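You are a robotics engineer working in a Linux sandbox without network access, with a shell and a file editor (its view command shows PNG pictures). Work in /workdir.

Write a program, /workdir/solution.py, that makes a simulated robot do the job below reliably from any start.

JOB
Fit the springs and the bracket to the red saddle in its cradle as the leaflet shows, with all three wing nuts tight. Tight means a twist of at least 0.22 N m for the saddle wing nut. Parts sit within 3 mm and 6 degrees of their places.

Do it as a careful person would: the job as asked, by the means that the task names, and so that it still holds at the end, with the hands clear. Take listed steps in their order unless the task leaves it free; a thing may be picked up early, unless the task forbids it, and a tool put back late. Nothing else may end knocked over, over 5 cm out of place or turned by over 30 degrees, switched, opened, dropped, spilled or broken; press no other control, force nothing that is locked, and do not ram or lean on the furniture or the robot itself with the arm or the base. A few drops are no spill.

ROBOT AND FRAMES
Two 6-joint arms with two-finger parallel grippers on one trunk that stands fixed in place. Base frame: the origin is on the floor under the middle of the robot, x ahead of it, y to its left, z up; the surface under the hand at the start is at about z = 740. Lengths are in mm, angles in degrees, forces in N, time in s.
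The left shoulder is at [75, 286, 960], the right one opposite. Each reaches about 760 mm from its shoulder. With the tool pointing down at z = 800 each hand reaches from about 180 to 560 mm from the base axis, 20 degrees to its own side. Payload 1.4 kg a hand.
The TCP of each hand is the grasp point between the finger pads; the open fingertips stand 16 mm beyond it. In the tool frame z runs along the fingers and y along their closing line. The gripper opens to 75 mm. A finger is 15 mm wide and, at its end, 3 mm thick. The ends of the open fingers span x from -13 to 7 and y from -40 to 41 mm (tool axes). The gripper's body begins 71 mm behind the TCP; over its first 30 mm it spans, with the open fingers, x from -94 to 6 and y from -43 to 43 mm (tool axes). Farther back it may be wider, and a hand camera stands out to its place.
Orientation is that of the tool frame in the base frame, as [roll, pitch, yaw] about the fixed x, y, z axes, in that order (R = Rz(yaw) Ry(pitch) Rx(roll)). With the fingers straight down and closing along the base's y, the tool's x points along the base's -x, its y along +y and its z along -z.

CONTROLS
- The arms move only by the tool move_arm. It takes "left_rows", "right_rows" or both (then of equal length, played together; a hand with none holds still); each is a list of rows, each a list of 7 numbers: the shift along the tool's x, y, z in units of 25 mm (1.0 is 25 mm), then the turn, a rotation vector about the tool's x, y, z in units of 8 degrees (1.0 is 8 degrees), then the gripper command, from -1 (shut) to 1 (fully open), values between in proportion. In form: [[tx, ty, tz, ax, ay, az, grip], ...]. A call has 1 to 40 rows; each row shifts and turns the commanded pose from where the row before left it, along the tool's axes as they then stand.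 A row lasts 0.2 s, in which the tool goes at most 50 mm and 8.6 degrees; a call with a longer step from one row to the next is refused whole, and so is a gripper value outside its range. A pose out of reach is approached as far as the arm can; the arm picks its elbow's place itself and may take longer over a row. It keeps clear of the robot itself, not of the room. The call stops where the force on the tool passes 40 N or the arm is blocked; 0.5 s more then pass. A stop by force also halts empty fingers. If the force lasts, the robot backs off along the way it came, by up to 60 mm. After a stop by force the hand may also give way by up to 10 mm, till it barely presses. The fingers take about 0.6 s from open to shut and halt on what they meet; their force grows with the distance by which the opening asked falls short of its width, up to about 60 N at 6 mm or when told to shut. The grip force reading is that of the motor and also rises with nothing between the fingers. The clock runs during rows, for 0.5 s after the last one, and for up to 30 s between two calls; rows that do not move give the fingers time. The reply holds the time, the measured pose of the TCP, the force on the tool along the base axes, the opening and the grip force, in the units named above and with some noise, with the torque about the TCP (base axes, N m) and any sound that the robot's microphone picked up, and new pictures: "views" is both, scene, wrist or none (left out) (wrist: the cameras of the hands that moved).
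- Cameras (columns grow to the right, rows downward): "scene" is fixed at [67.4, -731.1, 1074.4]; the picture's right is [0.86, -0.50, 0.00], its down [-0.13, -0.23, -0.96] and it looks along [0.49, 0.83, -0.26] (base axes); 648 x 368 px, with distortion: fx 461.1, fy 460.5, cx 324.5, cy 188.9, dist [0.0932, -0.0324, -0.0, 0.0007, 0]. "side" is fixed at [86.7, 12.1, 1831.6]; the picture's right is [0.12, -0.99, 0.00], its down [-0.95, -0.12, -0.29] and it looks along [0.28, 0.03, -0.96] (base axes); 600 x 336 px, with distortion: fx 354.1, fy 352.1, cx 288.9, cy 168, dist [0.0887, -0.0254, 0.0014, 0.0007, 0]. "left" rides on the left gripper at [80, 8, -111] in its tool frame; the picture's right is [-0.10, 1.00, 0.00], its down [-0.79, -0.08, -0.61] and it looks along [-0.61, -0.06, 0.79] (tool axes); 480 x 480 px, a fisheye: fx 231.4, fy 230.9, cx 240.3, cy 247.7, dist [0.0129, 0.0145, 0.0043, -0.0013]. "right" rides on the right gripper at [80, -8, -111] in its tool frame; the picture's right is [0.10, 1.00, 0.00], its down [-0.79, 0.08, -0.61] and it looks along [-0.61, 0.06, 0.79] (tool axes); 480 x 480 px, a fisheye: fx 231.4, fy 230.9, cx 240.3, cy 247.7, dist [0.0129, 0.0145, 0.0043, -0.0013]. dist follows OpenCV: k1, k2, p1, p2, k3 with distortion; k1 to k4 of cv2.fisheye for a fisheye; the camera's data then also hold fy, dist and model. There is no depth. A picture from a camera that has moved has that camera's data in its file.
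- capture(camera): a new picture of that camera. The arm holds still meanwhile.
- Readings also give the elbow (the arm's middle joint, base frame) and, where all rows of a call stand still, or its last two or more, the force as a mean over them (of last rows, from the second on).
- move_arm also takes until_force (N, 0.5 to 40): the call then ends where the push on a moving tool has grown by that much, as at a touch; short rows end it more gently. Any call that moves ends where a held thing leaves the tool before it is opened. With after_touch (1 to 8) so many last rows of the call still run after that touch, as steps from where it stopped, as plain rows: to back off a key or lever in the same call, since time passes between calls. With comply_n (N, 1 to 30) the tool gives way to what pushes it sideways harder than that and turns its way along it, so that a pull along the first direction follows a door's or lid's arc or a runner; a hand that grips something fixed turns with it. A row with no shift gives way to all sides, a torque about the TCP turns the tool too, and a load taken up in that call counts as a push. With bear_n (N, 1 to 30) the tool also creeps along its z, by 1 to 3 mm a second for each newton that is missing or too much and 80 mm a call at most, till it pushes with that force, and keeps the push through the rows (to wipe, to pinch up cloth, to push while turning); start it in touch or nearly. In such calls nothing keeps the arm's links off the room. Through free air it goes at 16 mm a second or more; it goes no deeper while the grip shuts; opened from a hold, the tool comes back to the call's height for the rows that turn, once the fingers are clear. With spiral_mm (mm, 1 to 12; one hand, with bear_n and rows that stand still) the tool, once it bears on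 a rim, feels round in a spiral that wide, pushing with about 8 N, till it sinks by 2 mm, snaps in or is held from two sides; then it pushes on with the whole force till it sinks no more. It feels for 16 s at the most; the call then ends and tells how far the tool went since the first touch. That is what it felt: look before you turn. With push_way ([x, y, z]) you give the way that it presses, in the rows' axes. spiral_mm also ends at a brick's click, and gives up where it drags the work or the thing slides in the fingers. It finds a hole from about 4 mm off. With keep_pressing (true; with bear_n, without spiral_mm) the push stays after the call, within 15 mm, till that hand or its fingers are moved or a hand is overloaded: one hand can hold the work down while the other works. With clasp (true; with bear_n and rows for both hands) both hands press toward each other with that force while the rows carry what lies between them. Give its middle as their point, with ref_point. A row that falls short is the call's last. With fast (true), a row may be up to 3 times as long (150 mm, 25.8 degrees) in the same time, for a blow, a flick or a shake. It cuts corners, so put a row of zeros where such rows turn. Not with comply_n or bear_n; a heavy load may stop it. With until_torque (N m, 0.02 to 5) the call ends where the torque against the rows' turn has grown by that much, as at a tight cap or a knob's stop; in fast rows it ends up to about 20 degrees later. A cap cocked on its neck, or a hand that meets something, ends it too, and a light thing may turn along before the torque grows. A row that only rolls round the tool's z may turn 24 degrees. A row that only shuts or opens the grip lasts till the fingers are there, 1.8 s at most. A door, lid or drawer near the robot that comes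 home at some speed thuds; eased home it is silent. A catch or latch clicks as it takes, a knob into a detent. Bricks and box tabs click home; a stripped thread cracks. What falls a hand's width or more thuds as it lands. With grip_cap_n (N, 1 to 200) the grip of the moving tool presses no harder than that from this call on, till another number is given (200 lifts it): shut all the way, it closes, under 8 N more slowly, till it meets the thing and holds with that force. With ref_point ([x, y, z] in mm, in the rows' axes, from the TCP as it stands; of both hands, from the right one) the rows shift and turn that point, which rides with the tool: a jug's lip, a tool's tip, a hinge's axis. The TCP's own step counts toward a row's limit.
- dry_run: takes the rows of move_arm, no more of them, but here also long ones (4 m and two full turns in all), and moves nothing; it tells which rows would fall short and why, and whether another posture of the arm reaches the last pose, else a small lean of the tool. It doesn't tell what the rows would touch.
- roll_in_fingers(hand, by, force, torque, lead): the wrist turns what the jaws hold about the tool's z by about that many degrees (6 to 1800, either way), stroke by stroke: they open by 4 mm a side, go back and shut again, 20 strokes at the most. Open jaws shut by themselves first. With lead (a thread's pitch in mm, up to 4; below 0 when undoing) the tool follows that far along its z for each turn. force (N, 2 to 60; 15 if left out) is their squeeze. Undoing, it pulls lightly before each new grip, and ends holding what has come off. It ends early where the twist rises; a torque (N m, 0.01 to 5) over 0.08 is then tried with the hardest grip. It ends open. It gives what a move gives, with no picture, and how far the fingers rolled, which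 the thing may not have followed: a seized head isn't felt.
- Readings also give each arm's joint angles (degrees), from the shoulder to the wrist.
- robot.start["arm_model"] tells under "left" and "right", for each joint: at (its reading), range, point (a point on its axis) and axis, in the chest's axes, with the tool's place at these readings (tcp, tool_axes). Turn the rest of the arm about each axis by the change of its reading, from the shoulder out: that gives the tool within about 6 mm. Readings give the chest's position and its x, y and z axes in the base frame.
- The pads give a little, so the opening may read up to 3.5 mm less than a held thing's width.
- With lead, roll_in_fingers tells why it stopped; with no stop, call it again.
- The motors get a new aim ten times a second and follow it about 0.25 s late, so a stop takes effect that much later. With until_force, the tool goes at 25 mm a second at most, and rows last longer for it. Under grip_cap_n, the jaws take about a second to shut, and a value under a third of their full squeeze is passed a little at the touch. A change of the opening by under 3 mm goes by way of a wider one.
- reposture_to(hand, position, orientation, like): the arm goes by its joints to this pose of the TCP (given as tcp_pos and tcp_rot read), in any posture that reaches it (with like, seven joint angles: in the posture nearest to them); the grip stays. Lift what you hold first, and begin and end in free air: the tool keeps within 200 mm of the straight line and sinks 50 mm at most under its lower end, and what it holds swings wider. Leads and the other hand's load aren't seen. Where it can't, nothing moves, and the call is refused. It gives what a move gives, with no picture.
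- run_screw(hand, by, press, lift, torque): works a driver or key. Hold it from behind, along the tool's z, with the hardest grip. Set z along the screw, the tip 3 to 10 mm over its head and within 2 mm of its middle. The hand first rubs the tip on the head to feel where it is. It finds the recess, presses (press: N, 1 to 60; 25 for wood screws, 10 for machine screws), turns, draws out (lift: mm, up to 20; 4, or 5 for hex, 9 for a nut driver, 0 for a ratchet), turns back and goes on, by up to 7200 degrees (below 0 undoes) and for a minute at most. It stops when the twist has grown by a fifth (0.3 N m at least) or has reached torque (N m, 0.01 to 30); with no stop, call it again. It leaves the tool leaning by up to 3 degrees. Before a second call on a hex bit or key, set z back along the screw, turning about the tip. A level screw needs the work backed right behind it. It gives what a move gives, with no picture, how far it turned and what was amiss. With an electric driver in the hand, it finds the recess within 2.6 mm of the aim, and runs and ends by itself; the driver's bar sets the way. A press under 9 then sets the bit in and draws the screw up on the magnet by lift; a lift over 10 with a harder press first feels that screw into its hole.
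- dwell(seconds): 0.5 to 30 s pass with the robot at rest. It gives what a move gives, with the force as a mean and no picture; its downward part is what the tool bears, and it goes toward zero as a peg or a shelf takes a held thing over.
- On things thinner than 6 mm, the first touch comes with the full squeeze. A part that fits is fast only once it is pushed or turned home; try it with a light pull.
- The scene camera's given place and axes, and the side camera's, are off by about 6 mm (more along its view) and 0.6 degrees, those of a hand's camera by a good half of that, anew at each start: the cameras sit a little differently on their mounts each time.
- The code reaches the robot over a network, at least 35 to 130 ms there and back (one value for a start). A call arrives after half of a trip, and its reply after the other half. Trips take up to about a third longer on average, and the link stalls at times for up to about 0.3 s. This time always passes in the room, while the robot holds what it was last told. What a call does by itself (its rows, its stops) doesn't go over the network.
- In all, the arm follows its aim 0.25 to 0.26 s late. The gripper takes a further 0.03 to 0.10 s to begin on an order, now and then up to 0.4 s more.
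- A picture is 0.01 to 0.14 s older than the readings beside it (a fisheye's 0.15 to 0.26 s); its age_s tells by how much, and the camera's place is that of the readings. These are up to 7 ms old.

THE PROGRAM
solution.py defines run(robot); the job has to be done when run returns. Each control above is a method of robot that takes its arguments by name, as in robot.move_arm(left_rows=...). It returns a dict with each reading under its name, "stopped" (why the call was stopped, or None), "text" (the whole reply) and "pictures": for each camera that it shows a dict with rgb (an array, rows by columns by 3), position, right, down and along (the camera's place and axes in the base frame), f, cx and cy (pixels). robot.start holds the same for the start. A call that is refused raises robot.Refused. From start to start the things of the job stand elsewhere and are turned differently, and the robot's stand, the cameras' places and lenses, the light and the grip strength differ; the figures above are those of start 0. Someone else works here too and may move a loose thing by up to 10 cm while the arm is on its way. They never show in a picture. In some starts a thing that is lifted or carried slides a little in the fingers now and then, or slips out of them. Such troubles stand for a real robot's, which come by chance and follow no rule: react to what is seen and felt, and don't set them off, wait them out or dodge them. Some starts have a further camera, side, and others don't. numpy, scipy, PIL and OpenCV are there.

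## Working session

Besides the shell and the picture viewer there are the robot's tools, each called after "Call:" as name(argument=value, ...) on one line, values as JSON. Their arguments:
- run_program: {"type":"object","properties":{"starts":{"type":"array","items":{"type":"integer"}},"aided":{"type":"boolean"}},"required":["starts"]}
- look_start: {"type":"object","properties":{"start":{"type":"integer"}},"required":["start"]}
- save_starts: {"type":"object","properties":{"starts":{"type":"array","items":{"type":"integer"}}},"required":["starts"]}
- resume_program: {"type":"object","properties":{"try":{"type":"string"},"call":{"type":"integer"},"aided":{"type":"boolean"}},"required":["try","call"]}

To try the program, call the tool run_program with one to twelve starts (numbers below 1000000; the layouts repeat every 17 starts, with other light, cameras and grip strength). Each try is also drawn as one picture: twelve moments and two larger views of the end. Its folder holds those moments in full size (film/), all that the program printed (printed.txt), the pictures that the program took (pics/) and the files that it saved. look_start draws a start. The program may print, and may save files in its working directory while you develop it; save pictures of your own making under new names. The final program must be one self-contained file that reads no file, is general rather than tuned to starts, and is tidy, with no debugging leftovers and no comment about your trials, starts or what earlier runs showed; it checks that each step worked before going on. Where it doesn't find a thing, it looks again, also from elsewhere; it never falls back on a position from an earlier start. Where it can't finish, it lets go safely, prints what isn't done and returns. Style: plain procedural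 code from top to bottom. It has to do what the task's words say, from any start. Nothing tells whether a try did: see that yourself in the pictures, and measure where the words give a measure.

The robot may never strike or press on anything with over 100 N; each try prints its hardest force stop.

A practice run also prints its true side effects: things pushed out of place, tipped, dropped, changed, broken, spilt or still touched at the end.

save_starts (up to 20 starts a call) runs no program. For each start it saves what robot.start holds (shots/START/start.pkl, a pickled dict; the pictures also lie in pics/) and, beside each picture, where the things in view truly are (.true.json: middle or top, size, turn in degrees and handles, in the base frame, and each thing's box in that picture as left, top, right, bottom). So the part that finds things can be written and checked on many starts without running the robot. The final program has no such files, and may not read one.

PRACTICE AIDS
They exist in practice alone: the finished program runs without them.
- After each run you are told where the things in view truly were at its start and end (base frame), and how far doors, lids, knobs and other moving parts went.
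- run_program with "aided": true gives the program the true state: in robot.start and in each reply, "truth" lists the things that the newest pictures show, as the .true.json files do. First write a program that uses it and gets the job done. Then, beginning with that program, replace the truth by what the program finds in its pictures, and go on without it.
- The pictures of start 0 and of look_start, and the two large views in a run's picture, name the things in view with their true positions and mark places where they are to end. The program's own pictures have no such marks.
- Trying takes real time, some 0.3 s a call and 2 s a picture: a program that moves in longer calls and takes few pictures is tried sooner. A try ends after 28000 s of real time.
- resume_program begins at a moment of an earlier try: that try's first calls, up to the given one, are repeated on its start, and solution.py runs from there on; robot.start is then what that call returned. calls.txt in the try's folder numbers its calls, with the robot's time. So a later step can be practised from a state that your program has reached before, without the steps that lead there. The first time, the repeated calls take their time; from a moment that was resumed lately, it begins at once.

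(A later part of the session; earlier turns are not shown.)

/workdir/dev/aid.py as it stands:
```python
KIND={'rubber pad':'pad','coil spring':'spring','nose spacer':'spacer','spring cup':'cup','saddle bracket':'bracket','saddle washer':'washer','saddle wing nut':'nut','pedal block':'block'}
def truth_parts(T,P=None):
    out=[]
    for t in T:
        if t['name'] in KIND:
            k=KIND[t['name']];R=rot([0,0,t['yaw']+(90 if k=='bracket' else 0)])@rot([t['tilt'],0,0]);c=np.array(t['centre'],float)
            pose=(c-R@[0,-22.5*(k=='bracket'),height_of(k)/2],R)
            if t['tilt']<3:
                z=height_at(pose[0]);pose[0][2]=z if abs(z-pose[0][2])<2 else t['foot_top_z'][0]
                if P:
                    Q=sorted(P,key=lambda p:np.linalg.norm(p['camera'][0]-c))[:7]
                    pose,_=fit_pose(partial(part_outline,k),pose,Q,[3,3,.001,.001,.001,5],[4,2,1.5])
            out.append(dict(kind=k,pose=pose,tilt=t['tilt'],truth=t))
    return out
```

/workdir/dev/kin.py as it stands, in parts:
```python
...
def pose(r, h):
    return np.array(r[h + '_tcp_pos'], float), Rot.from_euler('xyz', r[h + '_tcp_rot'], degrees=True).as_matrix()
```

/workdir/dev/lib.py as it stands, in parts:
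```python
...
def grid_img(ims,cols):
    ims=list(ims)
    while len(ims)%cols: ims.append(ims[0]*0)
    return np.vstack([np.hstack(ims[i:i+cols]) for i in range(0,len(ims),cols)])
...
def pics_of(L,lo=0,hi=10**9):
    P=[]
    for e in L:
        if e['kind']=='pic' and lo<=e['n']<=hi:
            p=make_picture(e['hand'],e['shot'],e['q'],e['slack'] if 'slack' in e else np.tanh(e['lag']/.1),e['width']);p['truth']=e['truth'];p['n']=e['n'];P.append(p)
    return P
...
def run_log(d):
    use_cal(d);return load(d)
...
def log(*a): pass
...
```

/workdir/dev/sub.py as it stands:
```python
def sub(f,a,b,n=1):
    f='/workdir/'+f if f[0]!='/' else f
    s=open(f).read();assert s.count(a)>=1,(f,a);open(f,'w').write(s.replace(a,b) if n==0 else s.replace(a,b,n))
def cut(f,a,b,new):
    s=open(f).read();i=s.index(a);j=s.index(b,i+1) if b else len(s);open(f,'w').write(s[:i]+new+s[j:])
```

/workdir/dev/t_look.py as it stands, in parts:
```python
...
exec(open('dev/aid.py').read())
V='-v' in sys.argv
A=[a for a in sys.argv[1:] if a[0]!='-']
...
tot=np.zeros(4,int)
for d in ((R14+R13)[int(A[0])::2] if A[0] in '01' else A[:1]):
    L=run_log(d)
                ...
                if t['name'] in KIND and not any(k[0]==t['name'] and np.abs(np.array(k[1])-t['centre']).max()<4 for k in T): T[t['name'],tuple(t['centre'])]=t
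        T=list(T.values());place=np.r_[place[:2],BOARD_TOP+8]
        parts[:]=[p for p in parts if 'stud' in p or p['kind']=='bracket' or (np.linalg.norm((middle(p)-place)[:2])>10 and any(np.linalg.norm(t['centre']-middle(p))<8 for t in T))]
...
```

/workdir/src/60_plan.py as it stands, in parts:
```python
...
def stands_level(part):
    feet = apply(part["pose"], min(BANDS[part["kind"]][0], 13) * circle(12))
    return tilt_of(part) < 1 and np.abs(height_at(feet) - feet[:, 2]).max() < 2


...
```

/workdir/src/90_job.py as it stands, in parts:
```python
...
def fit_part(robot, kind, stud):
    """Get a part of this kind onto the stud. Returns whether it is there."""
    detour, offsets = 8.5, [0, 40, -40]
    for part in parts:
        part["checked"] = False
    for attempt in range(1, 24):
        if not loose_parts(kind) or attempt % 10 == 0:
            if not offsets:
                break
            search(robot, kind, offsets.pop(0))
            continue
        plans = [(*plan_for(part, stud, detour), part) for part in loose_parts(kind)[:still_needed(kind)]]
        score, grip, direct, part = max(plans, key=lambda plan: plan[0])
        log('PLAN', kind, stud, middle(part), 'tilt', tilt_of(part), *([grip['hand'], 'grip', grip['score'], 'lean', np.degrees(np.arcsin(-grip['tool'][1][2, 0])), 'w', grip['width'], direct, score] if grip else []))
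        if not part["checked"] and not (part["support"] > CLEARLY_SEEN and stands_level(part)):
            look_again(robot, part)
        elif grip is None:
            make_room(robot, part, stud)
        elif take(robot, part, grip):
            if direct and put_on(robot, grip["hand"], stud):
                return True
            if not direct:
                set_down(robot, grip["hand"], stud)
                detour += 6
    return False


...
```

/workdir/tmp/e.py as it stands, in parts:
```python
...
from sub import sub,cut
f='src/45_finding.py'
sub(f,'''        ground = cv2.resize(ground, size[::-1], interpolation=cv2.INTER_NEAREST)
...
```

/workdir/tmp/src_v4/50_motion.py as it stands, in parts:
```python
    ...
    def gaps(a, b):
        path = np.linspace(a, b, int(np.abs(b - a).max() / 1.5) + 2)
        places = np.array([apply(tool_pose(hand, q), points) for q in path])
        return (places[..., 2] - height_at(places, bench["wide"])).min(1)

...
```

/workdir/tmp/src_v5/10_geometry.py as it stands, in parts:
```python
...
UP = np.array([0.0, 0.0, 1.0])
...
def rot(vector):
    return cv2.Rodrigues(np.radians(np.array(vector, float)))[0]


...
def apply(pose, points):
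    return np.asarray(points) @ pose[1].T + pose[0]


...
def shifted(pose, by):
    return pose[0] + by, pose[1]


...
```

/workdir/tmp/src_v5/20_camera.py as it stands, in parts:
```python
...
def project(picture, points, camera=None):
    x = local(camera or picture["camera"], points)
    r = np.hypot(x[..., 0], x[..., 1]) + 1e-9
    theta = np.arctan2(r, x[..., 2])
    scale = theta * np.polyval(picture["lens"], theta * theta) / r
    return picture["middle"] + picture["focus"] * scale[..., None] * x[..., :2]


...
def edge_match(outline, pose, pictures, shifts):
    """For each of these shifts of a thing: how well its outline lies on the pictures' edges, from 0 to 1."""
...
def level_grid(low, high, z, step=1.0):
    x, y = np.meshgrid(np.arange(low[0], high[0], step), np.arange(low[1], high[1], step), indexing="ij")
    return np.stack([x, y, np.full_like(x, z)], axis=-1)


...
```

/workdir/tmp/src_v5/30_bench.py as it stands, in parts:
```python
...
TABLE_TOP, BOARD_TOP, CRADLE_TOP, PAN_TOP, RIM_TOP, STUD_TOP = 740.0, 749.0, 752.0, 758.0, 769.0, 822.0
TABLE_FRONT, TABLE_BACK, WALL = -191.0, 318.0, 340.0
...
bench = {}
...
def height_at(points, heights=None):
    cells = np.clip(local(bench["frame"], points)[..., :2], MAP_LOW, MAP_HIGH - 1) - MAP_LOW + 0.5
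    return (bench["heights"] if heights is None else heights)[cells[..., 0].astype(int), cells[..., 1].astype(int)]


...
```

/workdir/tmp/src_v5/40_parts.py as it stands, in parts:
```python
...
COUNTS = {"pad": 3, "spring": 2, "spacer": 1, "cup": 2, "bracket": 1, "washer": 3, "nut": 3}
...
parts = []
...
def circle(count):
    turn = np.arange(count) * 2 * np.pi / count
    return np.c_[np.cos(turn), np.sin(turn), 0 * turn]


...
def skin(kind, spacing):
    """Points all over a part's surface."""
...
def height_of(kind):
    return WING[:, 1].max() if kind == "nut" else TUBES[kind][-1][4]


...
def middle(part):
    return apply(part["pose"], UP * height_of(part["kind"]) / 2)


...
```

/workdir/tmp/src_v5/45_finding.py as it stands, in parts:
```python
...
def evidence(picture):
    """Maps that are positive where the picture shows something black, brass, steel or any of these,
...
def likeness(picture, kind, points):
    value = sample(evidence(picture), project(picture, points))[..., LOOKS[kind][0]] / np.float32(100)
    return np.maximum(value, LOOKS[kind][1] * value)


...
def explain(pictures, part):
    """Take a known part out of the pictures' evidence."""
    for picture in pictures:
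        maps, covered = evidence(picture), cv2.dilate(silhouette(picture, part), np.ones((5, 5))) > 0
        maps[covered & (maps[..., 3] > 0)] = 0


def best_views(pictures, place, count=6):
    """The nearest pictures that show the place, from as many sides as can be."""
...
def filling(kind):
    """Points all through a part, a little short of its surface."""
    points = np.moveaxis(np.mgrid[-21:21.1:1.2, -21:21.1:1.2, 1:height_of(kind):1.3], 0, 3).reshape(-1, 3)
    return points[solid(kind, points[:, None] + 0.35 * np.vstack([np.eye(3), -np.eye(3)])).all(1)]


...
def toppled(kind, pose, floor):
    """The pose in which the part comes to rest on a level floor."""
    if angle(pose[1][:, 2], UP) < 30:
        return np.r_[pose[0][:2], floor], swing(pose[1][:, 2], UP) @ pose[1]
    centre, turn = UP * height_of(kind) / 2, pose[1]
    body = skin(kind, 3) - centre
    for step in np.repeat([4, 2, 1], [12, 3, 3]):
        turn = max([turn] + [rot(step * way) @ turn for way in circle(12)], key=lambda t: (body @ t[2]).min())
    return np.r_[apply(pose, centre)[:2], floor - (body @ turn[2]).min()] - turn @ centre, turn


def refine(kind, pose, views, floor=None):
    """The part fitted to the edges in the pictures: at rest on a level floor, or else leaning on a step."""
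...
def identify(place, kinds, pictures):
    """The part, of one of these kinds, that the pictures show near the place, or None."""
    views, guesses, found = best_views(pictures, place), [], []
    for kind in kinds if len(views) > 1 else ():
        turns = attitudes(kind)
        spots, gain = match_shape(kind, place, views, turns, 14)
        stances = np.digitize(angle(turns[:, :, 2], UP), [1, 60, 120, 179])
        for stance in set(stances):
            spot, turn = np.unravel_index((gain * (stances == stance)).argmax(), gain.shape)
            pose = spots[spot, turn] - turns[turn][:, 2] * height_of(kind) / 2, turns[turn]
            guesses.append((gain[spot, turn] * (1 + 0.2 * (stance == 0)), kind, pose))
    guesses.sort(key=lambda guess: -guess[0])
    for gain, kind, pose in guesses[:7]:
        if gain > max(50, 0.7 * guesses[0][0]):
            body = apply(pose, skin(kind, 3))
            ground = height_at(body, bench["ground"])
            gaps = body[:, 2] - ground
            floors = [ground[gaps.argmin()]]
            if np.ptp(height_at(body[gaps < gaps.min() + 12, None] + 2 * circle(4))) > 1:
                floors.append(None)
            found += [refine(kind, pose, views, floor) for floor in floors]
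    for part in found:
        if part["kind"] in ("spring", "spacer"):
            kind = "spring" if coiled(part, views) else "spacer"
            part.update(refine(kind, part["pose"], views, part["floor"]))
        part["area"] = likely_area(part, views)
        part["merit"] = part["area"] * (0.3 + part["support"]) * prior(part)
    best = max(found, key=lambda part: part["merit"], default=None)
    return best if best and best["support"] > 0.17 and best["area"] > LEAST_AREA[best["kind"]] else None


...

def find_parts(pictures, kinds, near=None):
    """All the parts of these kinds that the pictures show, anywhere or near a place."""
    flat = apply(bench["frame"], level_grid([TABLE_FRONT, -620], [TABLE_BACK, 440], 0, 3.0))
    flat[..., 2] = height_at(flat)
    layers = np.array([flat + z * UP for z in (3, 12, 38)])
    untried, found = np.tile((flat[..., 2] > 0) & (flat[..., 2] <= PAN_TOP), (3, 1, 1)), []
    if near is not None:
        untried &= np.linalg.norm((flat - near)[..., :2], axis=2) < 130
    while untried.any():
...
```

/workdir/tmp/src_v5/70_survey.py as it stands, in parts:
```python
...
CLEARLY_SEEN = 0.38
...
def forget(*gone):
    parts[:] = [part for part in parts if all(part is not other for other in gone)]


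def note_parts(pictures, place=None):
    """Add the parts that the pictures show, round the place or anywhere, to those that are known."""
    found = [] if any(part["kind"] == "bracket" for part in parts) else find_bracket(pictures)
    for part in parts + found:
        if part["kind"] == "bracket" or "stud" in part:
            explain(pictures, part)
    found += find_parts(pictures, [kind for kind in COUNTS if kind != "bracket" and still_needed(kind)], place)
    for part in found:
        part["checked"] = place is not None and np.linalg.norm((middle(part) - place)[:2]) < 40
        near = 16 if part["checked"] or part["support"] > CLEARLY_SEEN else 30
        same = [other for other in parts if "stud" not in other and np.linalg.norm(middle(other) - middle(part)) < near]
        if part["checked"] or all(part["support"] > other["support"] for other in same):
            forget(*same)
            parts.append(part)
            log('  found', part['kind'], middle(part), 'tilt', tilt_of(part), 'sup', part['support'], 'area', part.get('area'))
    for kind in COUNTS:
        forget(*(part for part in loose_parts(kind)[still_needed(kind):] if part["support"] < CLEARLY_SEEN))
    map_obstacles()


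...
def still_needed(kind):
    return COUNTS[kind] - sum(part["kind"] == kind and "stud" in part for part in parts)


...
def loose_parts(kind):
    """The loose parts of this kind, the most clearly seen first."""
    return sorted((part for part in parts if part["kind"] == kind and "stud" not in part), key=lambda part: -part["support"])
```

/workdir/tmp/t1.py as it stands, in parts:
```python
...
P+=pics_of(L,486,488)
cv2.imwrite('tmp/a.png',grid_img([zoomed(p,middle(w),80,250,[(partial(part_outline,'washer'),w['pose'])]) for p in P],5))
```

```bash
cd /workdir; export OMP_NUM_THREADS=1 OPENBLAS_NUM_THREADS=1; sed -i "s/^R14=.*/R14=[r for r in sorted(os.listdir('runs')) if r[:3] in ('014','015','017')]/; s/(R14+R13)/R14/" dev/t_look.py; (python dev/t_look.py 0 > tmp/look0_old.txt &  python dev/t_look.py 1 > tmp/look1_old.txt; wait); tail -qn1 tmp/look?_old.txt; python - <<'E'
import sys;sys.path.insert(0,'dev')
from sub import sub,cut
sub('src/45_finding.py','''    centre, turn = UP * height_of(kind) / 2, pose[1]
    body = skin(kind, 3) - centre''','''    centre, turn = UP * filling(kind)[:, 2].mean(), pose[1]
    body = skin(kind, 3) - centre''')
sub('src/45_finding.py','''            if np.ptp(height_at(body[gaps''','''            if floors[0] == PAN_TOP or np.ptp(height_at(body[gaps''')
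cut('src/45_finding.py','def find_parts(',None,'''def oddness(pictures, places):
    """How well the pictures agree that each place is filled by something other than the bench, from 0 to 1."""
    votes, seen = 0.0, 0.3
    for picture in pictures:
        odd = likeness(picture, "any", places)
        weight = (200 / np.linalg.norm(places - picture["camera"][0], axis=1)) ** 2
        votes, seen = votes + weight * odd, seen + weight * (odd != 0)
    return np.maximum(votes / seen, 0) * (seen > 1)


def bench_spots(near):
    """A grid of spots on the bench, and those of them where to look for parts: anywhere or near a place."""
    spots = apply(bench["frame"], level_grid([TABLE_FRONT, -620], [TABLE_BACK, 440], 0, 3.0))
    spots[..., 2] = height_at(spots)
    wanted = (spots[..., 2] > 0) & (spots[..., 2] <= PAN_TOP)
    return spots, wanted if near is None else wanted & (np.linalg.norm((spots - near)[..., :2], axis=2) < 130)


def find_parts(pictures, kinds, near):
    """All the parts of these kinds that the pictures show."""
    spots, wanted = bench_spots(near)
    layers, untried, found = np.array([spots + z * UP for z in (3, 12, 38)]), np.tile(wanted, (3, 1, 1)), []
    while untried.any():
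        filled = np.zeros(untried.shape, np.float32)
        filled[untried] = oddness(pictures, layers[untried])
        untried &= filled > 0
        mass = cv2.GaussianBlur(np.moveaxis(filled, 0, 2), (0, 0), 2.5)
        if mass.max() < 0.12:
            break
        row, column, layer = np.unravel_index(mass.argmax(), mass.shape)
        place = layers[layer, row, column]
        part = identify(place, kinds, pictures)
        untried &= np.linalg.norm(layers - place, axis=3) > 12
        if part:
            found.append(part)
            explain(pictures, part)
    return found


def find_by_edges(kind, turns, spots, hints, pictures):
    """A list with a part that rests in one of these orientations near one of the best hinted spots, if any."""
    outline, shifts = partial(part_outline, kind), level_grid([-10, -10], [11, 11], 0).reshape(-1, 3)
    centre = UP * height_of(kind) / 2
    for _ in range(4):
        views = best_views(pictures, spots[hints.argmax()], 4) if hints.max(initial=0) > 0.1 else []
        if len(views) < 2:
            break
        place = spots[hints.argmax()]
        poses = [(place - turn @ centre * [1, 1, 0] - (skin(kind, 3) @ turn[2]).min() * UP, turn) for turn in turns]
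        match = np.array([edge_match(outline, pose, views, shifts) for pose in poses])
        turn, shift = np.unravel_index(match.argmax(), match.shape)
        part = refine(kind, shifted(poses[turn], shifts[shift]), views)
        log('  by edges', kind, place, hints.max(), match.max(), middle(part), part['support'])
        if part["support"] > CLEARLY_SEEN:
            return [part]
        hints = hints * (np.linalg.norm(spots - place, axis=1) > 12)
    return []


def find_washer_on_edge(pictures, near):
    """The faces of a washer that stands on its edge mirror the wood, and only its crest stands out."""
    spots, wanted = bench_spots(near)
    turns = [rot(yaw * UP) @ rot([0, 90, 0]) for yaw in range(0, 180, 10)]
    return find_by_edges("washer", turns, spots[wanted], oddness(pictures, spots[wanted] + 20 * UP), pictures)


''')
sub('src/70_survey.py','''    for part in found:
        part["checked"]''','''    if pictures and sum(part["kind"] == "washer" for part in parts + found) < COUNTS["washer"]:
        found += find_washer_on_edge(pictures, place)
    for part in found:
        part["checked"]''')
sub('src/70_survey.py','''        forget(*(part for part in loose_parts(kind)[still_needed(kind):] if part["support"] < CLEARLY_SEEN))''',
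'''        surplus = loose_parts(kind)[still_needed(kind):]
        forget(*(part for part in surplus if part["support"] < CLEARLY_SEEN or not (part["checked"] or stands_level(part))))''')
sub('src/90_job.py','''max(plans, key=lambda plan: plan[0])''','''max(plans, key=lambda plan: plan[0] + 60 * (height_at(middle(plan[3])) == PAN_TOP))''')
E
sed -n 1,40p dev/lib.py
```

```text
start232 111 [ 482. -245.]   nut[399, -167, 769] d113 t139 g65 s0.38 FALSE
start262 268 [351. 287.]   MISSED rubber pad [345.0, 280.0, 773.0] t90 d9
import pickle,glob,time,sys,json,os
for _f in sorted(glob.glob('/workdir/src/*.py')): exec(compile(open(_f).read(),_f,'exec'))
np.set_printoptions(suppress=True, precision=2, linewidth=200)
def rd(r,h): return np.array(r[h+'_tcp_pos'],float),Rotation.from_euler('xyz',r[h+'_tcp_rot'],degrees=True).as_matrix()
def old_pics(s,cal=True,run='004'):
    L=pickle.load(open(f'/workdir/runs/{run}_start{s}/log.pkl','rb'));P=[];T={}
    for h in HANDS: arms[h]['error']=pickle.load(open(f'/workdir/tmp/cal{s}.pkl','rb'))[h] if cal else USUAL_ERROR.copy()
    for e in L:
        h=e['hand'];q=inverse(h,rd(e['read'],h));P.append(make_picture(h,e['pic'],q,np.tanh((inverse(h,e['cmd'])-q)/.1),e['read'][h+'_gripper_width']))
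        for t in e['truth']:
            if not any(k[0]==t['name'] and np.abs(np.array(k[1])-t['centre']).max()<4 for k in T): T[(t['name'],tuple(t['centre']))]=t
    return P,list(T.values())
def grid_img(ims,cols):
    ims=list(ims)
    while len(ims)%cols: ims.append(ims[0]*0)
    return np.vstack([np.hstack(ims[i:i+cols]) for i in range(0,len(ims),cols)])
def zoom(p,X,size,n=600):
    e=p['camera'][0];d=unit(np.array(X,float)-e);r=unit(np.cross(d,UP));dn=np.cross(d,r)
    u=np.linspace(-size/2,size/2,n);g=X+u[None,:,None]*r+u[:,None,None]*dn
    return np.ascontiguousarray(sample(p['rgb'],project(p,g),cv2.INTER_LANCZOS4)[...,::-1])
def ortho(P,low,high,z,step=1.0,power=4):
    g=level_grid(low,high,z,step);acc=0;ws=1e-30
    for p in P:
        px=project(p,g);d=g-p['camera'][0];r=np.linalg.norm(d,axis=-1)
        w=sample(cv2.erode(p['open'],np.ones((9,9))),px,cv2.INTER_NEAREST)*((-d[...,2]/r)/(r/200))**power
        acc=acc+sample(p['rgb'],px,cv2.INTER_CUBIC)*w[...,None];ws=ws+w
    return np.ascontiguousarray(np.uint8(acc/ws[...,None])[...,::-1])
def layout(s):
    T=[]
    for f in sorted(glob.glob(f'/workdir/shots/{s%17}/pics/*.true.json')):
        for t in json.load(open(f))['things']:
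            if not any(k['name']==t['name'] and np.abs(np.array(k['centre'])-t['centre']).max()<4 for k in T): T.append(t)
    return T
def load(d):
    L=[]
    with open(f'/workdir/runs/{d}/log.pkl','rb') as f:
        while True:
            try: L.append(pickle.load(f))
            except Exception: return L
def pics_of(L,lo=0,hi=10**9):Traceback (most recent call last):
  File "/workdir/dev/t_look.py", line 31, in <module>
    i=min(range(len(T)),key=lambda i:np.linalg.norm(T[i]['centre']-middle(g)));t=T[i];e=np.linalg.norm(t['centre']-middle(g))
ValueError: min() iterable argument is empty
Traceback (most recent call last):
  File "/workdir/dev/t_look.py", line 31, in <module>
    i=min(range(len(T)),key=lambda i:np.linalg.norm(T[i]['centre']-middle(g)));t=T[i];e=np.linalg.norm(t['centre']-middle(g))
ValueError: min() iterable argument is empty
```

```bash
cd /workdir; export OMP_NUM_THREADS=1 OPENBLAS_NUM_THREADS=1; sed -i "s/        T=list(T.values());place/        if not T: continue\n        T=list(T.values());place/" dev/t_look.py; grep -n "^def log\|^log" dev/lib.py; sed -i "s/^V='-v' in sys.argv/V='-v' in sys.argv\nimport lib;lib.log=lambda *a:print(*a) if 'edges' in a[0] else 0/" dev/t_look.py; time (python dev/t_look.py 0 > tmp/look0.txt &  python dev/t_look.py 1 > tmp/look1.txt; wait); cat tmp/look?_old.txt | wc -l; diff <(cat tmp/look?_old.txt) <(grep -hv "by edges" tmp/look?.txt) | grep "^[<>]" | cut -c1-150; grep -h "by edges" tmp/look?.txt | awk '{print $NF}' | sort -n | cut -c1-4 | tr '\n' ' '
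```

```text
77:def log(*a): pass
39
< start224 303 [373.  -0.]   nut[376, 2, 748] d2 t97 g322 s0.27 TRUE nut [378.0, 1.0, 749.0] 85
< start224 330 [379. -44.]   nut[452, -158, 761] d135 t173 g67 s0.38 FALSE
< start229 327 [ 275. -109.]   nut[288, -201, 757] d92 t155 g82 s0.42 FALSE
< start232 111 [ 482. -245.]   nut[399, -167, 769] d113 t139 g65 s0.38 FALSE
> start224 330 [379. -44.]   nut[450, -153, 761] d130 t173 g64 s0.41 FALSE
> start239 263 [505. -64.]   spacer[505, -64, 753] d0 t90 g722 s0.22 TRUE spacer [503.0, -64.0, 759.0] 69
> start239 289 [451. -29.]   MISSED nose spacer [389.0, -55.0, 753.0] t90 d66
> start239 500 [575. 202.]   MISSED spring cup [593.0, 202.0, 780.0] t48 d18
> start257 1002 [ 371. -336.]   nut[375, -331, 747] d6 t119 g326 s0.26 TRUE nut [370.0, -332.0, 748.0] 90
> start257 1024 [ 373. -335.]   nut[385, -328, 755] d13 t26 g166 s0.35 TRUE nut [381.0, -327.0, 754.0] 37
> start267 1041 [516. -81.]   MISSED saddle wing nut [515.0, -83.0, 831.0] t0 d1
> start269 413 [ 389. -216.]   MISSED pedal block [395.0, -285.0, 776.0] t0 d68
> ok, wrong, false, missed [200   3   1   4]
< start226 100 [467.  68.]   MISSED saddle wing nut [485.0, 62.0, 768.0] t81 d18
> start223 430 [ 420. -236.]   nut[372, -318, 757] d94 t93 g94 s0.32 TRUE nut [367.0, -334.0, 747.0] 120
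< start226 212 [457. -55.]   nut[487, 72, 770] d130 t0 g152 s0.30 TRUE nut [484.0, 63.0, 768.0] 81
<   nut[434, -5, 758] d54 t74 g92 s0.38 TRUE nut [432.0, -1.0, 756.0] 43
> start226 212 [457. -55.]   nut[434, -5, 758] d54 t74 g92 s0.38 TRUE nut [432.0, -1.0, 756.0] 43
< start226 317 [521.  13.]   nut[480, 50, 765] d55 t118 g87 s0.21 FALSE
< start226 336 [512.  46.]   nut[388, 70, 760] d125 t125 g139 s0.28 FALSE
> start226 317 [521.  13.]   nut[482, 43, 766] d49 t90 g101 s0.18 FALSE
> start226 336 [512.  46.]   nut[405, 72, 777] d110 t90 g197 s0.30 FALSE
< start226 346 [477.  52.]   nut[559, 94, 759] d91 t119 g93 s0.19 FALSE
> start226 346 [477.  52.]   nut[572, 97, 759] d104 t118 g66 s0.26 FALSE
< start226 449 [453. 562.]   nut[456, 560, 748] d3 t101 g304 s0.26 TRUE nut [452.0, 562.0, 748.0] 90
< start226 506 [456. 561.]   nut[457, 561, 747] d1 t118 g318 s0.24 TRUE nut [452.0, 562.0, 748.0] 90
<   nut[518, 16, 759] d0 t118 g98 s0.21 TRUE nut [518.0, 18.0, 757.0] 136
>   nut[518, 16, 759] d0 t118 g97 s0.21 TRUE nut [518.0, 18.0, 757.0] 136
< start262 215 [345. 280.]   MISSED rubber pad [345.0, 280.0, 773.0] t90 d0
< start262 268 [351. 287.]   MISSED rubber pad [345.0, 280.0, 773.0] t90 d9
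> start266 1022 [312. -96.]   nut[308, -95, 748] d4 t90 g119 s0.22 TRUE nut [311.0, -96.0, 751.0] 0
> ok, wrong, false, missed [173  13  11   7]
0.25 0.40 0.46 
real	9m24.519s
user	15m57.197s
sys	0m6.237s
```

```bash
cd /workdir; export OMP_NUM_THREADS=1 OPENBLAS_NUM_THREADS=1; cat tmp/look?.txt | cut -c1-140; python - <<'E'
import sys;sys.path.insert(0,'dev')
from sub import sub,cut
sub('src/45_finding.py','if floors[0] == PAN_TOP or np.ptp(','if pose[1][2, 2] < 0.8 or floors[0] == PAN_TOP or np.ptp(')
E
python dev/t_look.py 017_start266 1022 -v;grep -A3 "^\[1022 " runs/017_start266/log.txt | cut -c1-150; python dev/t_look.py 017_start257 1002 1024 -v;  python dev/t_look.py 014_start226 449 506 100 -v; python dev/t_look.py 015_start239 263 289 500 -v
```

```text
start224 330 [379. -44.]   nut[450, -153, 761] d130 t173 g64 s0.41 FALSE
start239 263 [505. -64.]   spacer[505, -64, 753] d0 t90 g722 s0.22 TRUE spacer [503.0, -64.0, 759.0] 69
start239 289 [451. -29.]   MISSED nose spacer [389.0, -55.0, 753.0] t90 d66
start239 500 [575. 202.]   MISSED spring cup [593.0, 202.0, 780.0] t48 d18
start257 1002 [ 371. -336.]   nut[375, -331, 747] d6 t119 g326 s0.26 TRUE nut [370.0, -332.0, 748.0] 90
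start257 1024 [ 373. -335.]   nut[385, -328, 755] d13 t26 g166 s0.35 TRUE nut [381.0, -327.0, 754.0] 37
  by edges washer [ 186.25 -101.01  740.  ] 0.8260867029773911 0.35796644610743367 [ 187.69 -103.7   750.88] 0.2553011050460803
  by edges washer [ 288.25 -149.01  749.  ] 0.821751641685188 0.4237978860929415 [ 288.32 -149.68  760.4 ] 0.40172806167909375
start267 1041 [516. -81.]   MISSED saddle wing nut [515.0, -83.0, 831.0] t0 d1
start269 413 [ 389. -216.]   MISSED pedal block [395.0, -285.0, 776.0] t0 d68
ok, wrong, false, missed [200   3   1   4]
start223 333 [658. 437.]   bracket[672, 439, 777] d14 t0 g0 s0.51 TRUE bracket [652.0, 433.0, 777.0] 0
start223 342 [598. 429.]   bracket[674, 440, 777] d76 t0 g0 s0.55 TRUE bracket [652.0, 433.0, 777.0] 0
start223 350 [560. 425.]   bracket[672, 440, 777] d113 t0 g0 s0.58 TRUE bracket [652.0, 433.0, 777.0] 0
start223 360 [742. 399.]   bracket[674, 437, 777] d78 t0 g0 s0.60 TRUE bracket [652.0, 433.0, 777.0] 0
start223 430 [ 420. -236.]   nut[372, -318, 757] d94 t93 g94 s0.32 TRUE nut [367.0, -334.0, 747.0] 120
start226 140 [465.  65.]   MISSED saddle wing nut [464.0, 67.0, 832.0] t0 d1
start226 212 [457. -55.]   nut[434, -5, 758] d54 t74 g92 s0.38 TRUE nut [432.0, -1.0, 756.0] 43
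start226 294 [432.  -2.]   nut[521, 13, 758] d90 t116 g49 s0.41 TRUE nut [515.0, 14.0, 757.0] 145
start226 317 [521.  13.]   nut[482, 43, 766] d49 t90 g101 s0.18 FALSE
start226 336 [512.  46.]   nut[405, 72, 777] d110 t90 g197 s0.30 FALSE
  nut[429, -10, 751] d99 t0 g80 s0.22 TRUE nut [432.0, -1.0, 756.0] 43
  MISSED saddle wing nut [477.0, 73.0, 846.0] t3 d43
  MISSED saddle wing nut [518.0, 18.0, 757.0] t136 d28
  MISSED saddle wing nut [485.0, 74.0, 846.0] t3 d38
start226 346 [477.  52.]   nut[572, 97, 759] d104 t118 g66 s0.26 FALSE
  MISSED saddle wing nut [468.0, 68.0, 844.0] t2 d18
start226 354 [388.  70.]   nut[433, 2, 760] d81 t65 g115 s0.28 TRUE nut [432.0, -1.0, 756.0] 43
  nut[426, -49, 780] d124 t115 g125 s0.31 FALSE
start226 419 [413. -30.]   nut[411, -22, 751] d7 t176 g201 s0.29 TRUE nut [410.0, -21.0, 751.0] 163
start226 516 [519.  17.]   spring[532, 7, 764] d15 t46 g525 s0.20 TRUE spring [535.0, 3.0, 762.0] 58
  nut[518, 16, 759] d0 t118 g97 s0.21 TRUE nut [518.0, 18.0, 757.0] 136
  nut[614, -12, 790] d99 t2 g75 s0.18 FALSE
start226 526 [614. -12.]   nut[603, -2, 769] d15 t92 g82 s0.22 FALSE
start226 563 [440.  53.]   MISSED saddle wing nut [465.0, 68.0, 839.0] t1 d28
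start240 226 [ 398. -148.]   washer[512, -213, 750] d130 t0 g102 s0.52 TRUE washer [504.0, -214.0, 750.0] 0
  by edges washer [ 407.44 -360.33  740.  ] 0.8264985144725623 0.533409106266963 [ 403.64 -370.25  751.07] 0.46282483023866705
start240 591 [ 500. -284.]   washer[510, -346, 741] d62 t0 g151 s0.31 TRUE washer [503.0, -344.0, 741.0] 0
start240 1054 [ 396. -249.]   nut[399, -250, 761] d2 t0 g77 s0.24 TRUE nut [392.0, -250.0, 760.0] 0
start242 960 [358.  -9.]   nut[358, -11, 753] d1 t2 g134 s0.40 TRUE nut [357.0, -9.0, 753.0] 15
start256 267 [506. -63.]   spacer[505, -63, 753] d1 t90 g726 s0.25 TRUE spacer [503.0, -64.0, 759.0] 69
start256 1194 [515.  19.]   MISSED saddle wing nut [514.0, 19.0, 831.0] t0 d1
start266 1022 [312. -96.]   nut[308, -95, 748] d4 t90 g119 s0.22 TRUE nut [311.0, -96.0, 751.0] 0
ok, wrong, false, missed [173  13  11   7]
start266 1022 [312. -96.]   nut[308, -95, 748] d4 t90 g119 s0.22 TRUE nut [311.0, -96.0, 751.0] 0
     [312. -96. 752.]: nut[315, -97, 761] d2 t0 g119 s0.18
     [312. -96. 752.]: nut[315, -97, 761] d2 t6 g122 s0.22
     [312. -96. 752.]: nut[314, -93, 761] d4 t0 g104 s0.17
     [312. -96. 752.]: nut[312, -96, 758] d0 t29 g118 s0.23
     [312. -96. 752.]: nut[308, -95, 748] d4 t90 g119 s0.22
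     [312. -96. 752.]: nut[309, -94, 751] d3 t91 g126 s0.16
ok, wrong, false, missed [0 1 0 0]
[1022 2121] TIGHT TRUE [-3, 1, 0] z814 t0/0
[1022 2121] FITTED nut 1 1.00 TRUE [-3, 1, 0] z814 t0/0
[1022 2121] PLAN nut 2 [311.85 -95.86 751.5 ] tilt 0.00 right grip 9.92 lean 2.50 w 41.00 False 11.09
[1022 2121] LOOK [311.85 -95.86 751.5 ]
[1033 2154] SEARCH nut
[1079 2256]   found nut [312.03 -96.   751.5 ] tilt 0.00 sup 0.63 area 176.77
[1079 2256] PLAN nut 2 [312.03 -96.   751.5 ] tilt 0.00 right grip 9.92 lean 2.50 w 41.00 False 11.09
start257 1002 [ 371. -336.]   nut[375, -332, 748] d5 t99 g353 s0.38 TRUE nut [370.0, -332.0, 748.0] 90
     [ 374. -327.  752.]: nut[375, -331, 747] d6 t119 g326 s0.26
     [ 374. -327.  752.]: nut[375, -332, 748] d5 t99 g353 s0.38
     [ 374. -327.  752.]: nut[376, -333, 747] d5 t118 g323 s0.26
     [ 374. -327.  752.]: nut[377, -333, 750] d6 t133 g323 s0.29
     [ 374. -327.  752.]: nut[377, -329, 752] d8 t0 g188 s0.24
     [ 374. -327.  752.]: nut[376, -332, 753] d6 t49 g277 s0.32
     [ 374. -327.  752.]: nut[382, -338, 752] d11 t0 g207 s0.20
     [ 374. -327.  752.]: nut[374, -330, 751] d7 t180 g251 s0.22
     [ 374. -327.  752.]: nut[374, -330, 751] d7 t179 g253 s0.23
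start257 1024 [ 373. -335.]   nut[385, -328, 755] d13 t26 g166 s0.35 TRUE nut [381.0, -327.0, 754.0] 37
     [ 386. -324.  752.]: nut[388, -324, 752] d18 t0 g108 s0.22
     [ 386. -324.  752.]: nut[385, -328, 755] d13 t26 g166 s0.35
     [ 386. -324.  752.]: nut[384, -326, 760] d13 t0 g121 s0.22
     [ 386. -324.  752.]: nut[385, -326, 754] d14 t10 g126 s0.27
     [ 386. -324.  752.]: nut[387, -330, 748] d14 t90 g124 s0.21
     [ 386. -324.  752.]: nut[386, -330, 752] d13 t62 g144 s0.26
     [ 386. -324.  752.]: nut[380, -324, 756] d12 t118 g124 s0.17
     [ 386. -324.  752.]: nut[380, -324, 755] d12 t136 g120 s0.18
     [ 386. -324.  752.]: nut[387, -332, 751] d13 t180 g120 s0.21
     [ 386. -324.  752.]: nut[386, -333, 750] d13 t178 g119 s0.26
ok, wrong, false, missed [1 1 0 0]
start226 100 [467.  68.]   nut[488, 61, 766] d21 t90 g182 s0.21 TRUE nut [485.0, 62.0, 768.0] 81
     [487.  65. 770.]: nut[488, 61, 766] d21 t90 g182 s0.21
     [487.  65. 770.]: nut[487, 61, 770] d20 t70 g232 s0.26
     [487.  65. 770.]: nut[484, 63, 770] d17 t0 g128 s0.20
     [487.  65. 770.]: nut[484, 61, 772] d17 t53 g191 s0.21
     [487.  65. 770.]: nut[483, 60, 770] d17 t0 g152 s0.16
     [487.  65. 770.]: nut[483, 59, 769] d17 t1 g154 s0.17
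     [487.  65. 770.]: spring[483, 58, 778] d18 t0 g-288 s0.16
     [487.  65. 770.]: spring[483, 58, 778] d18 t4 g-288 s0.16
     [487.  65. 770.]: nut[489, 61, 765] d22 t119 g150 s0.22
     [487.  65. 770.]: nut[489, 62, 773] d23 t136 g180 s0.23
     [487.  65. 770.]: spring[485, 60, 772] d19 t90 g-278 s0.15
     [487.  65. 770.]: spring[483, 59, 777] d18 t64 g-261 s0.19
start226 449 [453. 562.]   nut[457, 561, 749] d4 t92 g348 s0.33 TRUE nut [452.0, 562.0, 748.0] 90
     [454. 557. 752.]: nut[457, 561, 749] d3 t90 g332 s0.31
     [454. 557. 752.]: nut[457, 561, 749] d4 t92 g348 s0.33
     [454. 557. 752.]: nut[459, 561, 747] d5 t118 g306 s0.25
     [454. 557. 752.]: nut[459, 562, 749] d5 t134 g291 s0.27
     [454. 557. 752.]: spring[456, 561, 754] d3 t90 g-130 s0.10
     [454. 557. 752.]: spring[457, 560, 750] d3 t89 g-82 s0.13
     [454. 557. 752.]: nut[459, 560, 751] d6 t0 g218 s0.24
     [454. 557. 752.]: nut[454, 559, 752] d3 t180 g242 s0.17
     [454. 557. 752.]: nut[455, 559, 752] d3 t173 g244 s0.21
     [454. 557. 752.]: nut[457, 557, 752] d6 t0 g215 s0.19
     [454. 557. 752.]: nut[457, 558, 755] d5 t43 g241 s0.20
     [454. 557. 752.]: spring[456, 567, 754] d6 t90 g-168 s0.10
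     [454. 557. 752.]: spring[454, 565, 763] d2 t38 g-222 s0.08
start226 506 [456. 561.]   nut[457, 562, 749] d0 t90 g349 s0.35 TRUE nut [452.0, 562.0, 748.0] 90
     [454. 557. 752.]: nut[457, 561, 749] d0 t90 g333 s0.31
     [454. 557. 752.]: nut[457, 562, 749] d0 t90 g349 s0.35
     [454. 557. 752.]: nut[457, 562, 747] d0 t119 g310 s0.22
     [454. 557. 752.]: nut[457, 562, 751] d0 t153 g284 s0.26
     [454. 557. 752.]: spring[458, 563, 754] d2 t90 g-114 s0.12
     [454. 557. 752.]: spring[459, 563, 752] d2 t87 g-95 s0.13
     [454. 557. 752.]: nut[460, 562, 751] d3 t0 g218 s0.18
     [454. 557. 752.]: nut[457, 560, 752] d1 t180 g246 s0.18
     [454. 557. 752.]: nut[457, 560, 752] d1 t178 g242 s0.18
     [454. 557. 752.]: nut[457, 557, 752] d4 t0 g215 s0.19
     [454. 557. 752.]: nut[457, 558, 755] d3 t42 g239 s0.20
     [454. 557. 752.]: spring[457, 568, 754] d6 t90 g-166 s0.09
     [454. 557. 752.]: spring[456, 567, 765] d5 t35 g-228 s0.11
ok, wrong, false, missed [3 0 0 0]
start239 263 [505. -64.]   spacer[505, -64, 753] d0 t90 g722 s0.22 TRUE spacer [503.0, -64.0, 759.0] 69
  washer[572, -147, 750] d106 t0 g132 s0.71 TRUE washer [570.0, -147.0, 750.0] 0
  washer[423, -111, 750] d94 t0 g61 s0.77 TRUE washer [420.0, -111.0, 750.0] 0
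     [506. -56. 752.]: spacer[505, -64, 762] d0 t90 g837 s0.26
     [506. -56. 752.]: spacer[505, -63, 761] d0 t87 g845 s0.30
     [506. -56. 752.]: spring[505, -61, 760] d2 t0 g565 s0.15
     [506. -56. 752.]: spring[506, -61, 760] d3 t3 g565 s0.16
     [506. -56. 752.]: spacer[505, -64, 753] d0 t90 g722 s0.22
     [506. -56. 752.]: spacer[504, -62, 765] d2 t47 g716 s0.23
     [503. -68. 778.]: nut[506, -78, 756] d14 t118 g-1 s0.12
     [503. -68. 778.]: nut[508, -78, 763] d13 t156 g99 s0.15
     [503. -68. 778.]: spacer[506, -64, 753] d0 t90 g-36 s0.23
     [503. -68. 778.]: spacer[505, -64, 760] d0 t70 g126 s0.60
     [503. -68. 778.]: nut[511, -72, 748] d9 t90 g-10 s0.12
     [503. -68. 778.]: nut[511, -71, 760] d8 t112 g102 s0.15
     [503. -68. 778.]: spacer[505, -64, 753] d0 t90 g-40 s0.24
     [503. -68. 778.]: spacer[505, -63, 764] d1 t48 g106 s0.22
     [503. -68. 778.]: nut[511, -81, 761] d17 t180 g90 s0.14
     [503. -68. 778.]: nut[511, -80, 761] d16 t172 g88 s0.17
start239 289 [451. -29.]   MISSED nose spacer [389.0, -55.0, 753.0] t90 d66
start239 500 [575. 202.]   MISSED spring cup [593.0, 202.0, 780.0] t48 d18
ok, wrong, false, missed [2 1 0 2]
```

```bash
cd /workdir; export OMP_NUM_THREADS=1 OPENBLAS_NUM_THREADS=1; python - <<'E'
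import sys;sys.path.insert(0,'dev')
from sub import sub,cut
sub('src/45_finding.py','''            floors = [ground[gaps.argmin()]]
            if pose[1][2, 2] < 0.8 or floors[0] == PAN_TOP or np.ptp(height_at(body[gaps < gaps.min() + 12, None] + 2 * circle(4))) > 1:
                floors.append(None)
''','''            around = height_at(body[gaps < gaps.min() + 12, None] + 2 * circle(4))
            floors = {ground[gaps.argmin()], ground.min()}
            if pose[1][2, 2] < 0.8 or PAN_TOP in floors or np.ptp(around) > 1:
                floors.add(None)
''')
sub('src/45_finding.py','[1, 60, 120, 179]','[1, 60, 80, 120, 179]')
sub('src/45_finding.py','guesses[:7]','guesses[:8]')
sub('src/45_finding.py','''        if part["kind"] in ("spring", "spacer"):
            kind''','''        if part["kind"] in ("spring", "spacer") and "spring" in kinds:
            kind''')
sub('src/45_finding.py','''        if part["support"] > CLEARLY_SEEN:
            return [part]''','''        if part["support"] > 0.33:
            return [part]''')
E
python dev/t_look.py 017_start266 1022; python dev/t_look.py 015_start239 263 289;  rm -f tmp/a.png; python - <<'E'
import sys;sys.path.insert(0,'dev')
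from lib import *
ims=[]
for d,lo,hi,X,k in (('015_start239',501,514,[593,202,780],1),):
    L=run_log(d);P=pics_of(L,lo,hi)[:4]
    st=[e for e in L if e['kind']=='state' and e['n']<=lo][-1];parts[:]=[dict(p) for p in st['parts']];bench.update(st['bench']);bench['saddle']=bench['rest']
    X=np.array(X,float)
    for part in parts:
        if 'stud' in part: explain(P,part)
    for c in (None,3,k):
        for p in P:
            im=cv2.cvtColor(np.uint8(np.clip(p['smooth']/128.,0,255)),cv2.COLOR_RGB2BGR) if c is None else np.uint8(np.clip(128+1.27*evidence(p)[...,c],0,255))[...,None].repeat(3,2)
            u=project(p,X[None])[0];ims.append(cv2.resize(cv2.getRectSubPix(im,(120,120),(float(u[0]),float(u[1]))),(240,240),interpolation=cv2.INTER_NEAREST))
cv2.imwrite('tmp/a.png',grid_img(ims,4))
E
```

```text
ok, wrong, false, missed [1 0 0 0]
ok, wrong, false, missed [4 0 0 0]
```

View /workdir/tmp/a.png

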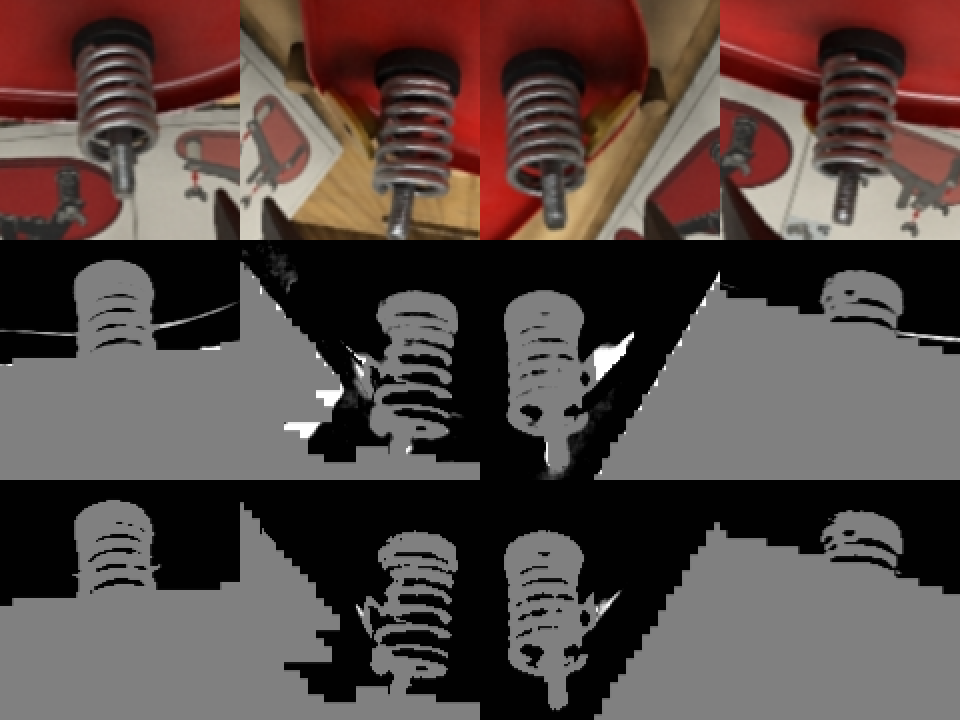

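```bash
cd /workdir; export OMP_NUM_THREADS=1 OPENBLAS_NUM_THREADS=1; (python dev/t_fake.py 007_start38 > tmp/fake.txt 2>&1 &) ; grep -n "RETRY\|NOT FITTED\|LOST\|SEARCH\|RAKE\|CLEAR\|  high\|CAP\|Error" runs/017*/log.txt | sed 's/runs.017_start//;s/.log.txt//' | cut -c1-130; python dev/catch.py 017 | tail -12; grep -h "FITTED" runs/017*/log.txt | grep -v nut | awk '{print $3,$5,$6}' | sort -k1,1 -k3,3n | awk '{c[$1]++; if(c[$1]<=6) s[$1]=s[$1]" "$3} END {for(k in s) print k,c[k],s[k]}'; grep -h END runs/017*/log.txt
```

```text
256:204:[405 984]   RETRY
256:232:[448 1097]   RETRY
256:265:[522 1258]   high [-0.08  4.12  1.16]
256:634:[1194 2586] NOT FITTED nut 2 0.00 TRUE [-1, -1, 0] z819 t0/0
256:636:[1203 2604] SEARCH nut
256:637:[1250 2713] SEARCH nut
256:641:[1309 2854] SEARCH nut
257:27:[84 217]   RETRY
257:462:[878 1895]   RETRY
257:468:[890 1915]   RETRY
257:474:[904 1937]   RETRY
258:599:[1075 2379] RAKE nut [378.42   3.26 751.13] [-41.21  46.26  91.02  27.65  -5.26 -41.4 ] [20.46 -4.72 -9.63] tilt 15.00
262:50:[124 300] LOST
262:83:[188 454] NOT FITTED pad 1 0.65 TRUE [-1, 0, 8] z764 t5/0
262:85:[195 467]   RETRY
262:101:[224 541] SEARCH pad
262:106:[277 679] SEARCH pad
262:108:[322 779] SEARCH pad
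263:56:[119 288] RAKE pad [738.54 -82.94 746.5 ] [ 11.07  88.19  31.16   9.29 -13.97  93.22] [7.97 4.19 5.18] tilt 52.50
263:206:[403 920] SEARCH bracket
263:217:[447 1016] SEARCH bracket
263:512:[1009 2187] SEARCH nut
264:73:[160 390]   RETRY
264:78:[168 408]   RETRY
264:84:[179 430]   RETRY
264:89:[187 448]   RETRY
264:95:[197 469]   RETRY
264:100:[206 487]   RETRY
264:119:[243 579]   RETRY
264:347:[657 1478]   RETRY
264:353:[668 1496]   RETRY
265:266:[506 1191] SEARCH washer
265:268:[544 1277] SEARCH washer
265:270:[586 1377] SEARCH washer
266:66:[160 374] RAKE pad [ 700.62 -236.09  746.5 ] [ 12.64  75.57  45.71  13.59  19.41 -29.31] [20.35 -5.19 -4.51] tilt 45.00
266:306:[617 1382]   RETRY
266:542:[1033 2154] SEARCH nut
267:32:[98 264]   RETRY
267:37:[106 282]   RETRY
267:42:[114 300]   RETRY
267:48:[126 323]   RETRY
267:54:[135 343]   RETRY
267:87:[184 446] RAKE pad [ 792.22 -251.68  746.5 ] [  3.57  88.03  32.5    0.01 -17.21 -87.53] [19.22  8.47 -2.23] tilt 57.50
267:191:[406 922]   RETRY
267:216:[449 1010]   RETRY
267:529:[1041 2164] NOT FITTED nut 2 0.00 TRUE [0, -2, -1] z820 t0/0
267:531:[1051 2189] SEARCH nut
267:532:[1094 2287] SEARCH nut
267:533:[1140 2395] SEARCH nut
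268:67:[161 401] RAKE pad [ 719.69 -130.27  746.5 ] [ 10.03  79.49  47.24   5.15 -35.3  -86.71] [12.22 17.08 -2.26] tilt 57.50
268:73:[183 457] RAKE pad [ 707.01 -157.15  746.5 ] [ 8.29 71.85 65.92 -9.91 -2.24 88.46] [17.58  3.88 -1.03] tilt 52.50
268:79:[202 511] RAKE pad [ 706.9 -156.6  746.5] [ 8.38 72.23 62.78 -4.64 -2.11 88.33] [17.57  3.9  -1.18] tilt 50.00
268:85:[221 566] RAKE pad [ 706.69 -156.82  746.5 ] [ 15.08  73.57  51.23  10.68  -4.27 -64.18] [13.86  5.74  0.5 ] tilt 45.00
268:91:[240 612] RAKE pad [ 706.97 -157.32  746.5 ] [10.75 75.9  44.75 17.46  6.65 67.12] [14.99  0.64  0.5 ] tilt 42.50
268:98:[262 669] RAKE pad [ 707.02 -157.14  746.5 ] [ 17.5   74.34  51.53  12.02   4.38 -85.18] [14.65  3.23  0.5 ] tilt 42.50
268:104:[281 717] RAKE pad [ 706.9  -157.62  746.5 ] [ 8.29 72.17 62.9  -4.7  -2.11 88.33] [17.58  3.87 -1.18] tilt 50.00
268:110:[300 772] RAKE pad [ 706.69 -157.61  746.5 ] [  2.9   90.67  24.22  20.26 -29.37  64.2 ] [13.29 12.14 -1.08] tilt 52.50
268:116:[321 832] RAKE pad [ 707.23 -162.35  746.5 ] [ 14.61  73.35  51.69  10.45  -4.26 -64.19] [13.91  5.62  0.5 ] tilt 45.00
268:121:[341 877] SEARCH pad
268:132:[398 1037] RAKE pad [ 707.71 -163.53  746.5 ] [11.95 75.06 46.18 18.39 14.47 76.05] [14.85 -2.11  0.5 ] tilt 42.50
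269:144:[301 725] LOST
269:567:[1055 2360]   RETRY
washer 32 1
   land [ 5.12 -0.15 -1.17] [0.83 0.97 1.18] [ 3.1  -1.81 -4.61] [7.93 2.23 0.71]
   level [-3.22  0.13 -8.79] [1.63 1.3  1.48] [ -6.59  -2.81 -12.93] [ 0.15  3.   -5.8 ]
   sunk [-0.03 -0.47 -9.58] [1.32 2.3  1.31] [ -3.38  -3.49 -13.89] [ 2.66  5.25 -7.5 ]
   end [1.84 2.96 3.63]
     266 616 2 [ 6.   0.1 -3.8] [-2.3 -1.2  1. ] [-13.4  -7.7  -9.8] [] 
bracket 11 1
   land [ 7.16  1.5  -2.01] [1.14 1.12 2.55] [ 5.68 -0.02 -7.79] [10.08  3.39  0.79]
   level [ -3.9   -0.1  -15.24] [1.48 2.15 3.48] [ -6.17  -1.7  -22.56] [ -1.41   6.22 -10.61]
   sunk [  0.14   2.07 -14.73] [1.9  1.77 2.87] [ -1.31  -0.75 -21.61] [  5.74   4.28 -10.77]
   end [0. 0. 0.]
     256 442 2 [ 6.5  1.5 -0.9] [0.7 0.1 0.4] [ -3.5   4.5 -11.7] [  4.7   2.4 -12.2] 
FITTED 133  1.17 1.27 1.29 1.30 1.31 1.34
NOT 1  1
[1354 2962] END real 5260 s, pics 224, cpu 187 s, mem 311 MB
[1315 2772] END real 5398 s, pics 155, cpu 175 s, mem 336 MB
[1303 2800] END real 5306 s, pics 182, cpu 204 s, mem 338 MB
[950 2147] END real 4017 s, pics 140, cpu 148 s, mem 313 MB
[365 913] END real 1207 s, pics 114, cpu 132 s, mem 305 MB
[1244 2706] END real 4766 s, pics 214, cpu 181 s, mem 318 MB
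[1134 2476] END real 5090 s, pics 137, cpu 132 s, mem 317 MB
[624 1473] END real 1920 s, pics 164, cpu 154 s, mem 308 MB
[1281 2674] END real 5076 s, pics 184, cpu 177 s, mem 315 MB
[1183 2505] END real 4256 s, pics 192, cpu 140 s, mem 324 MB
[1465 3159] END real 5915 s, pics 216, cpu 217 s, mem 320 MB
[1277 2757] END real 5288 s, pics 172, cpu 173 s, mem 311 MB
```

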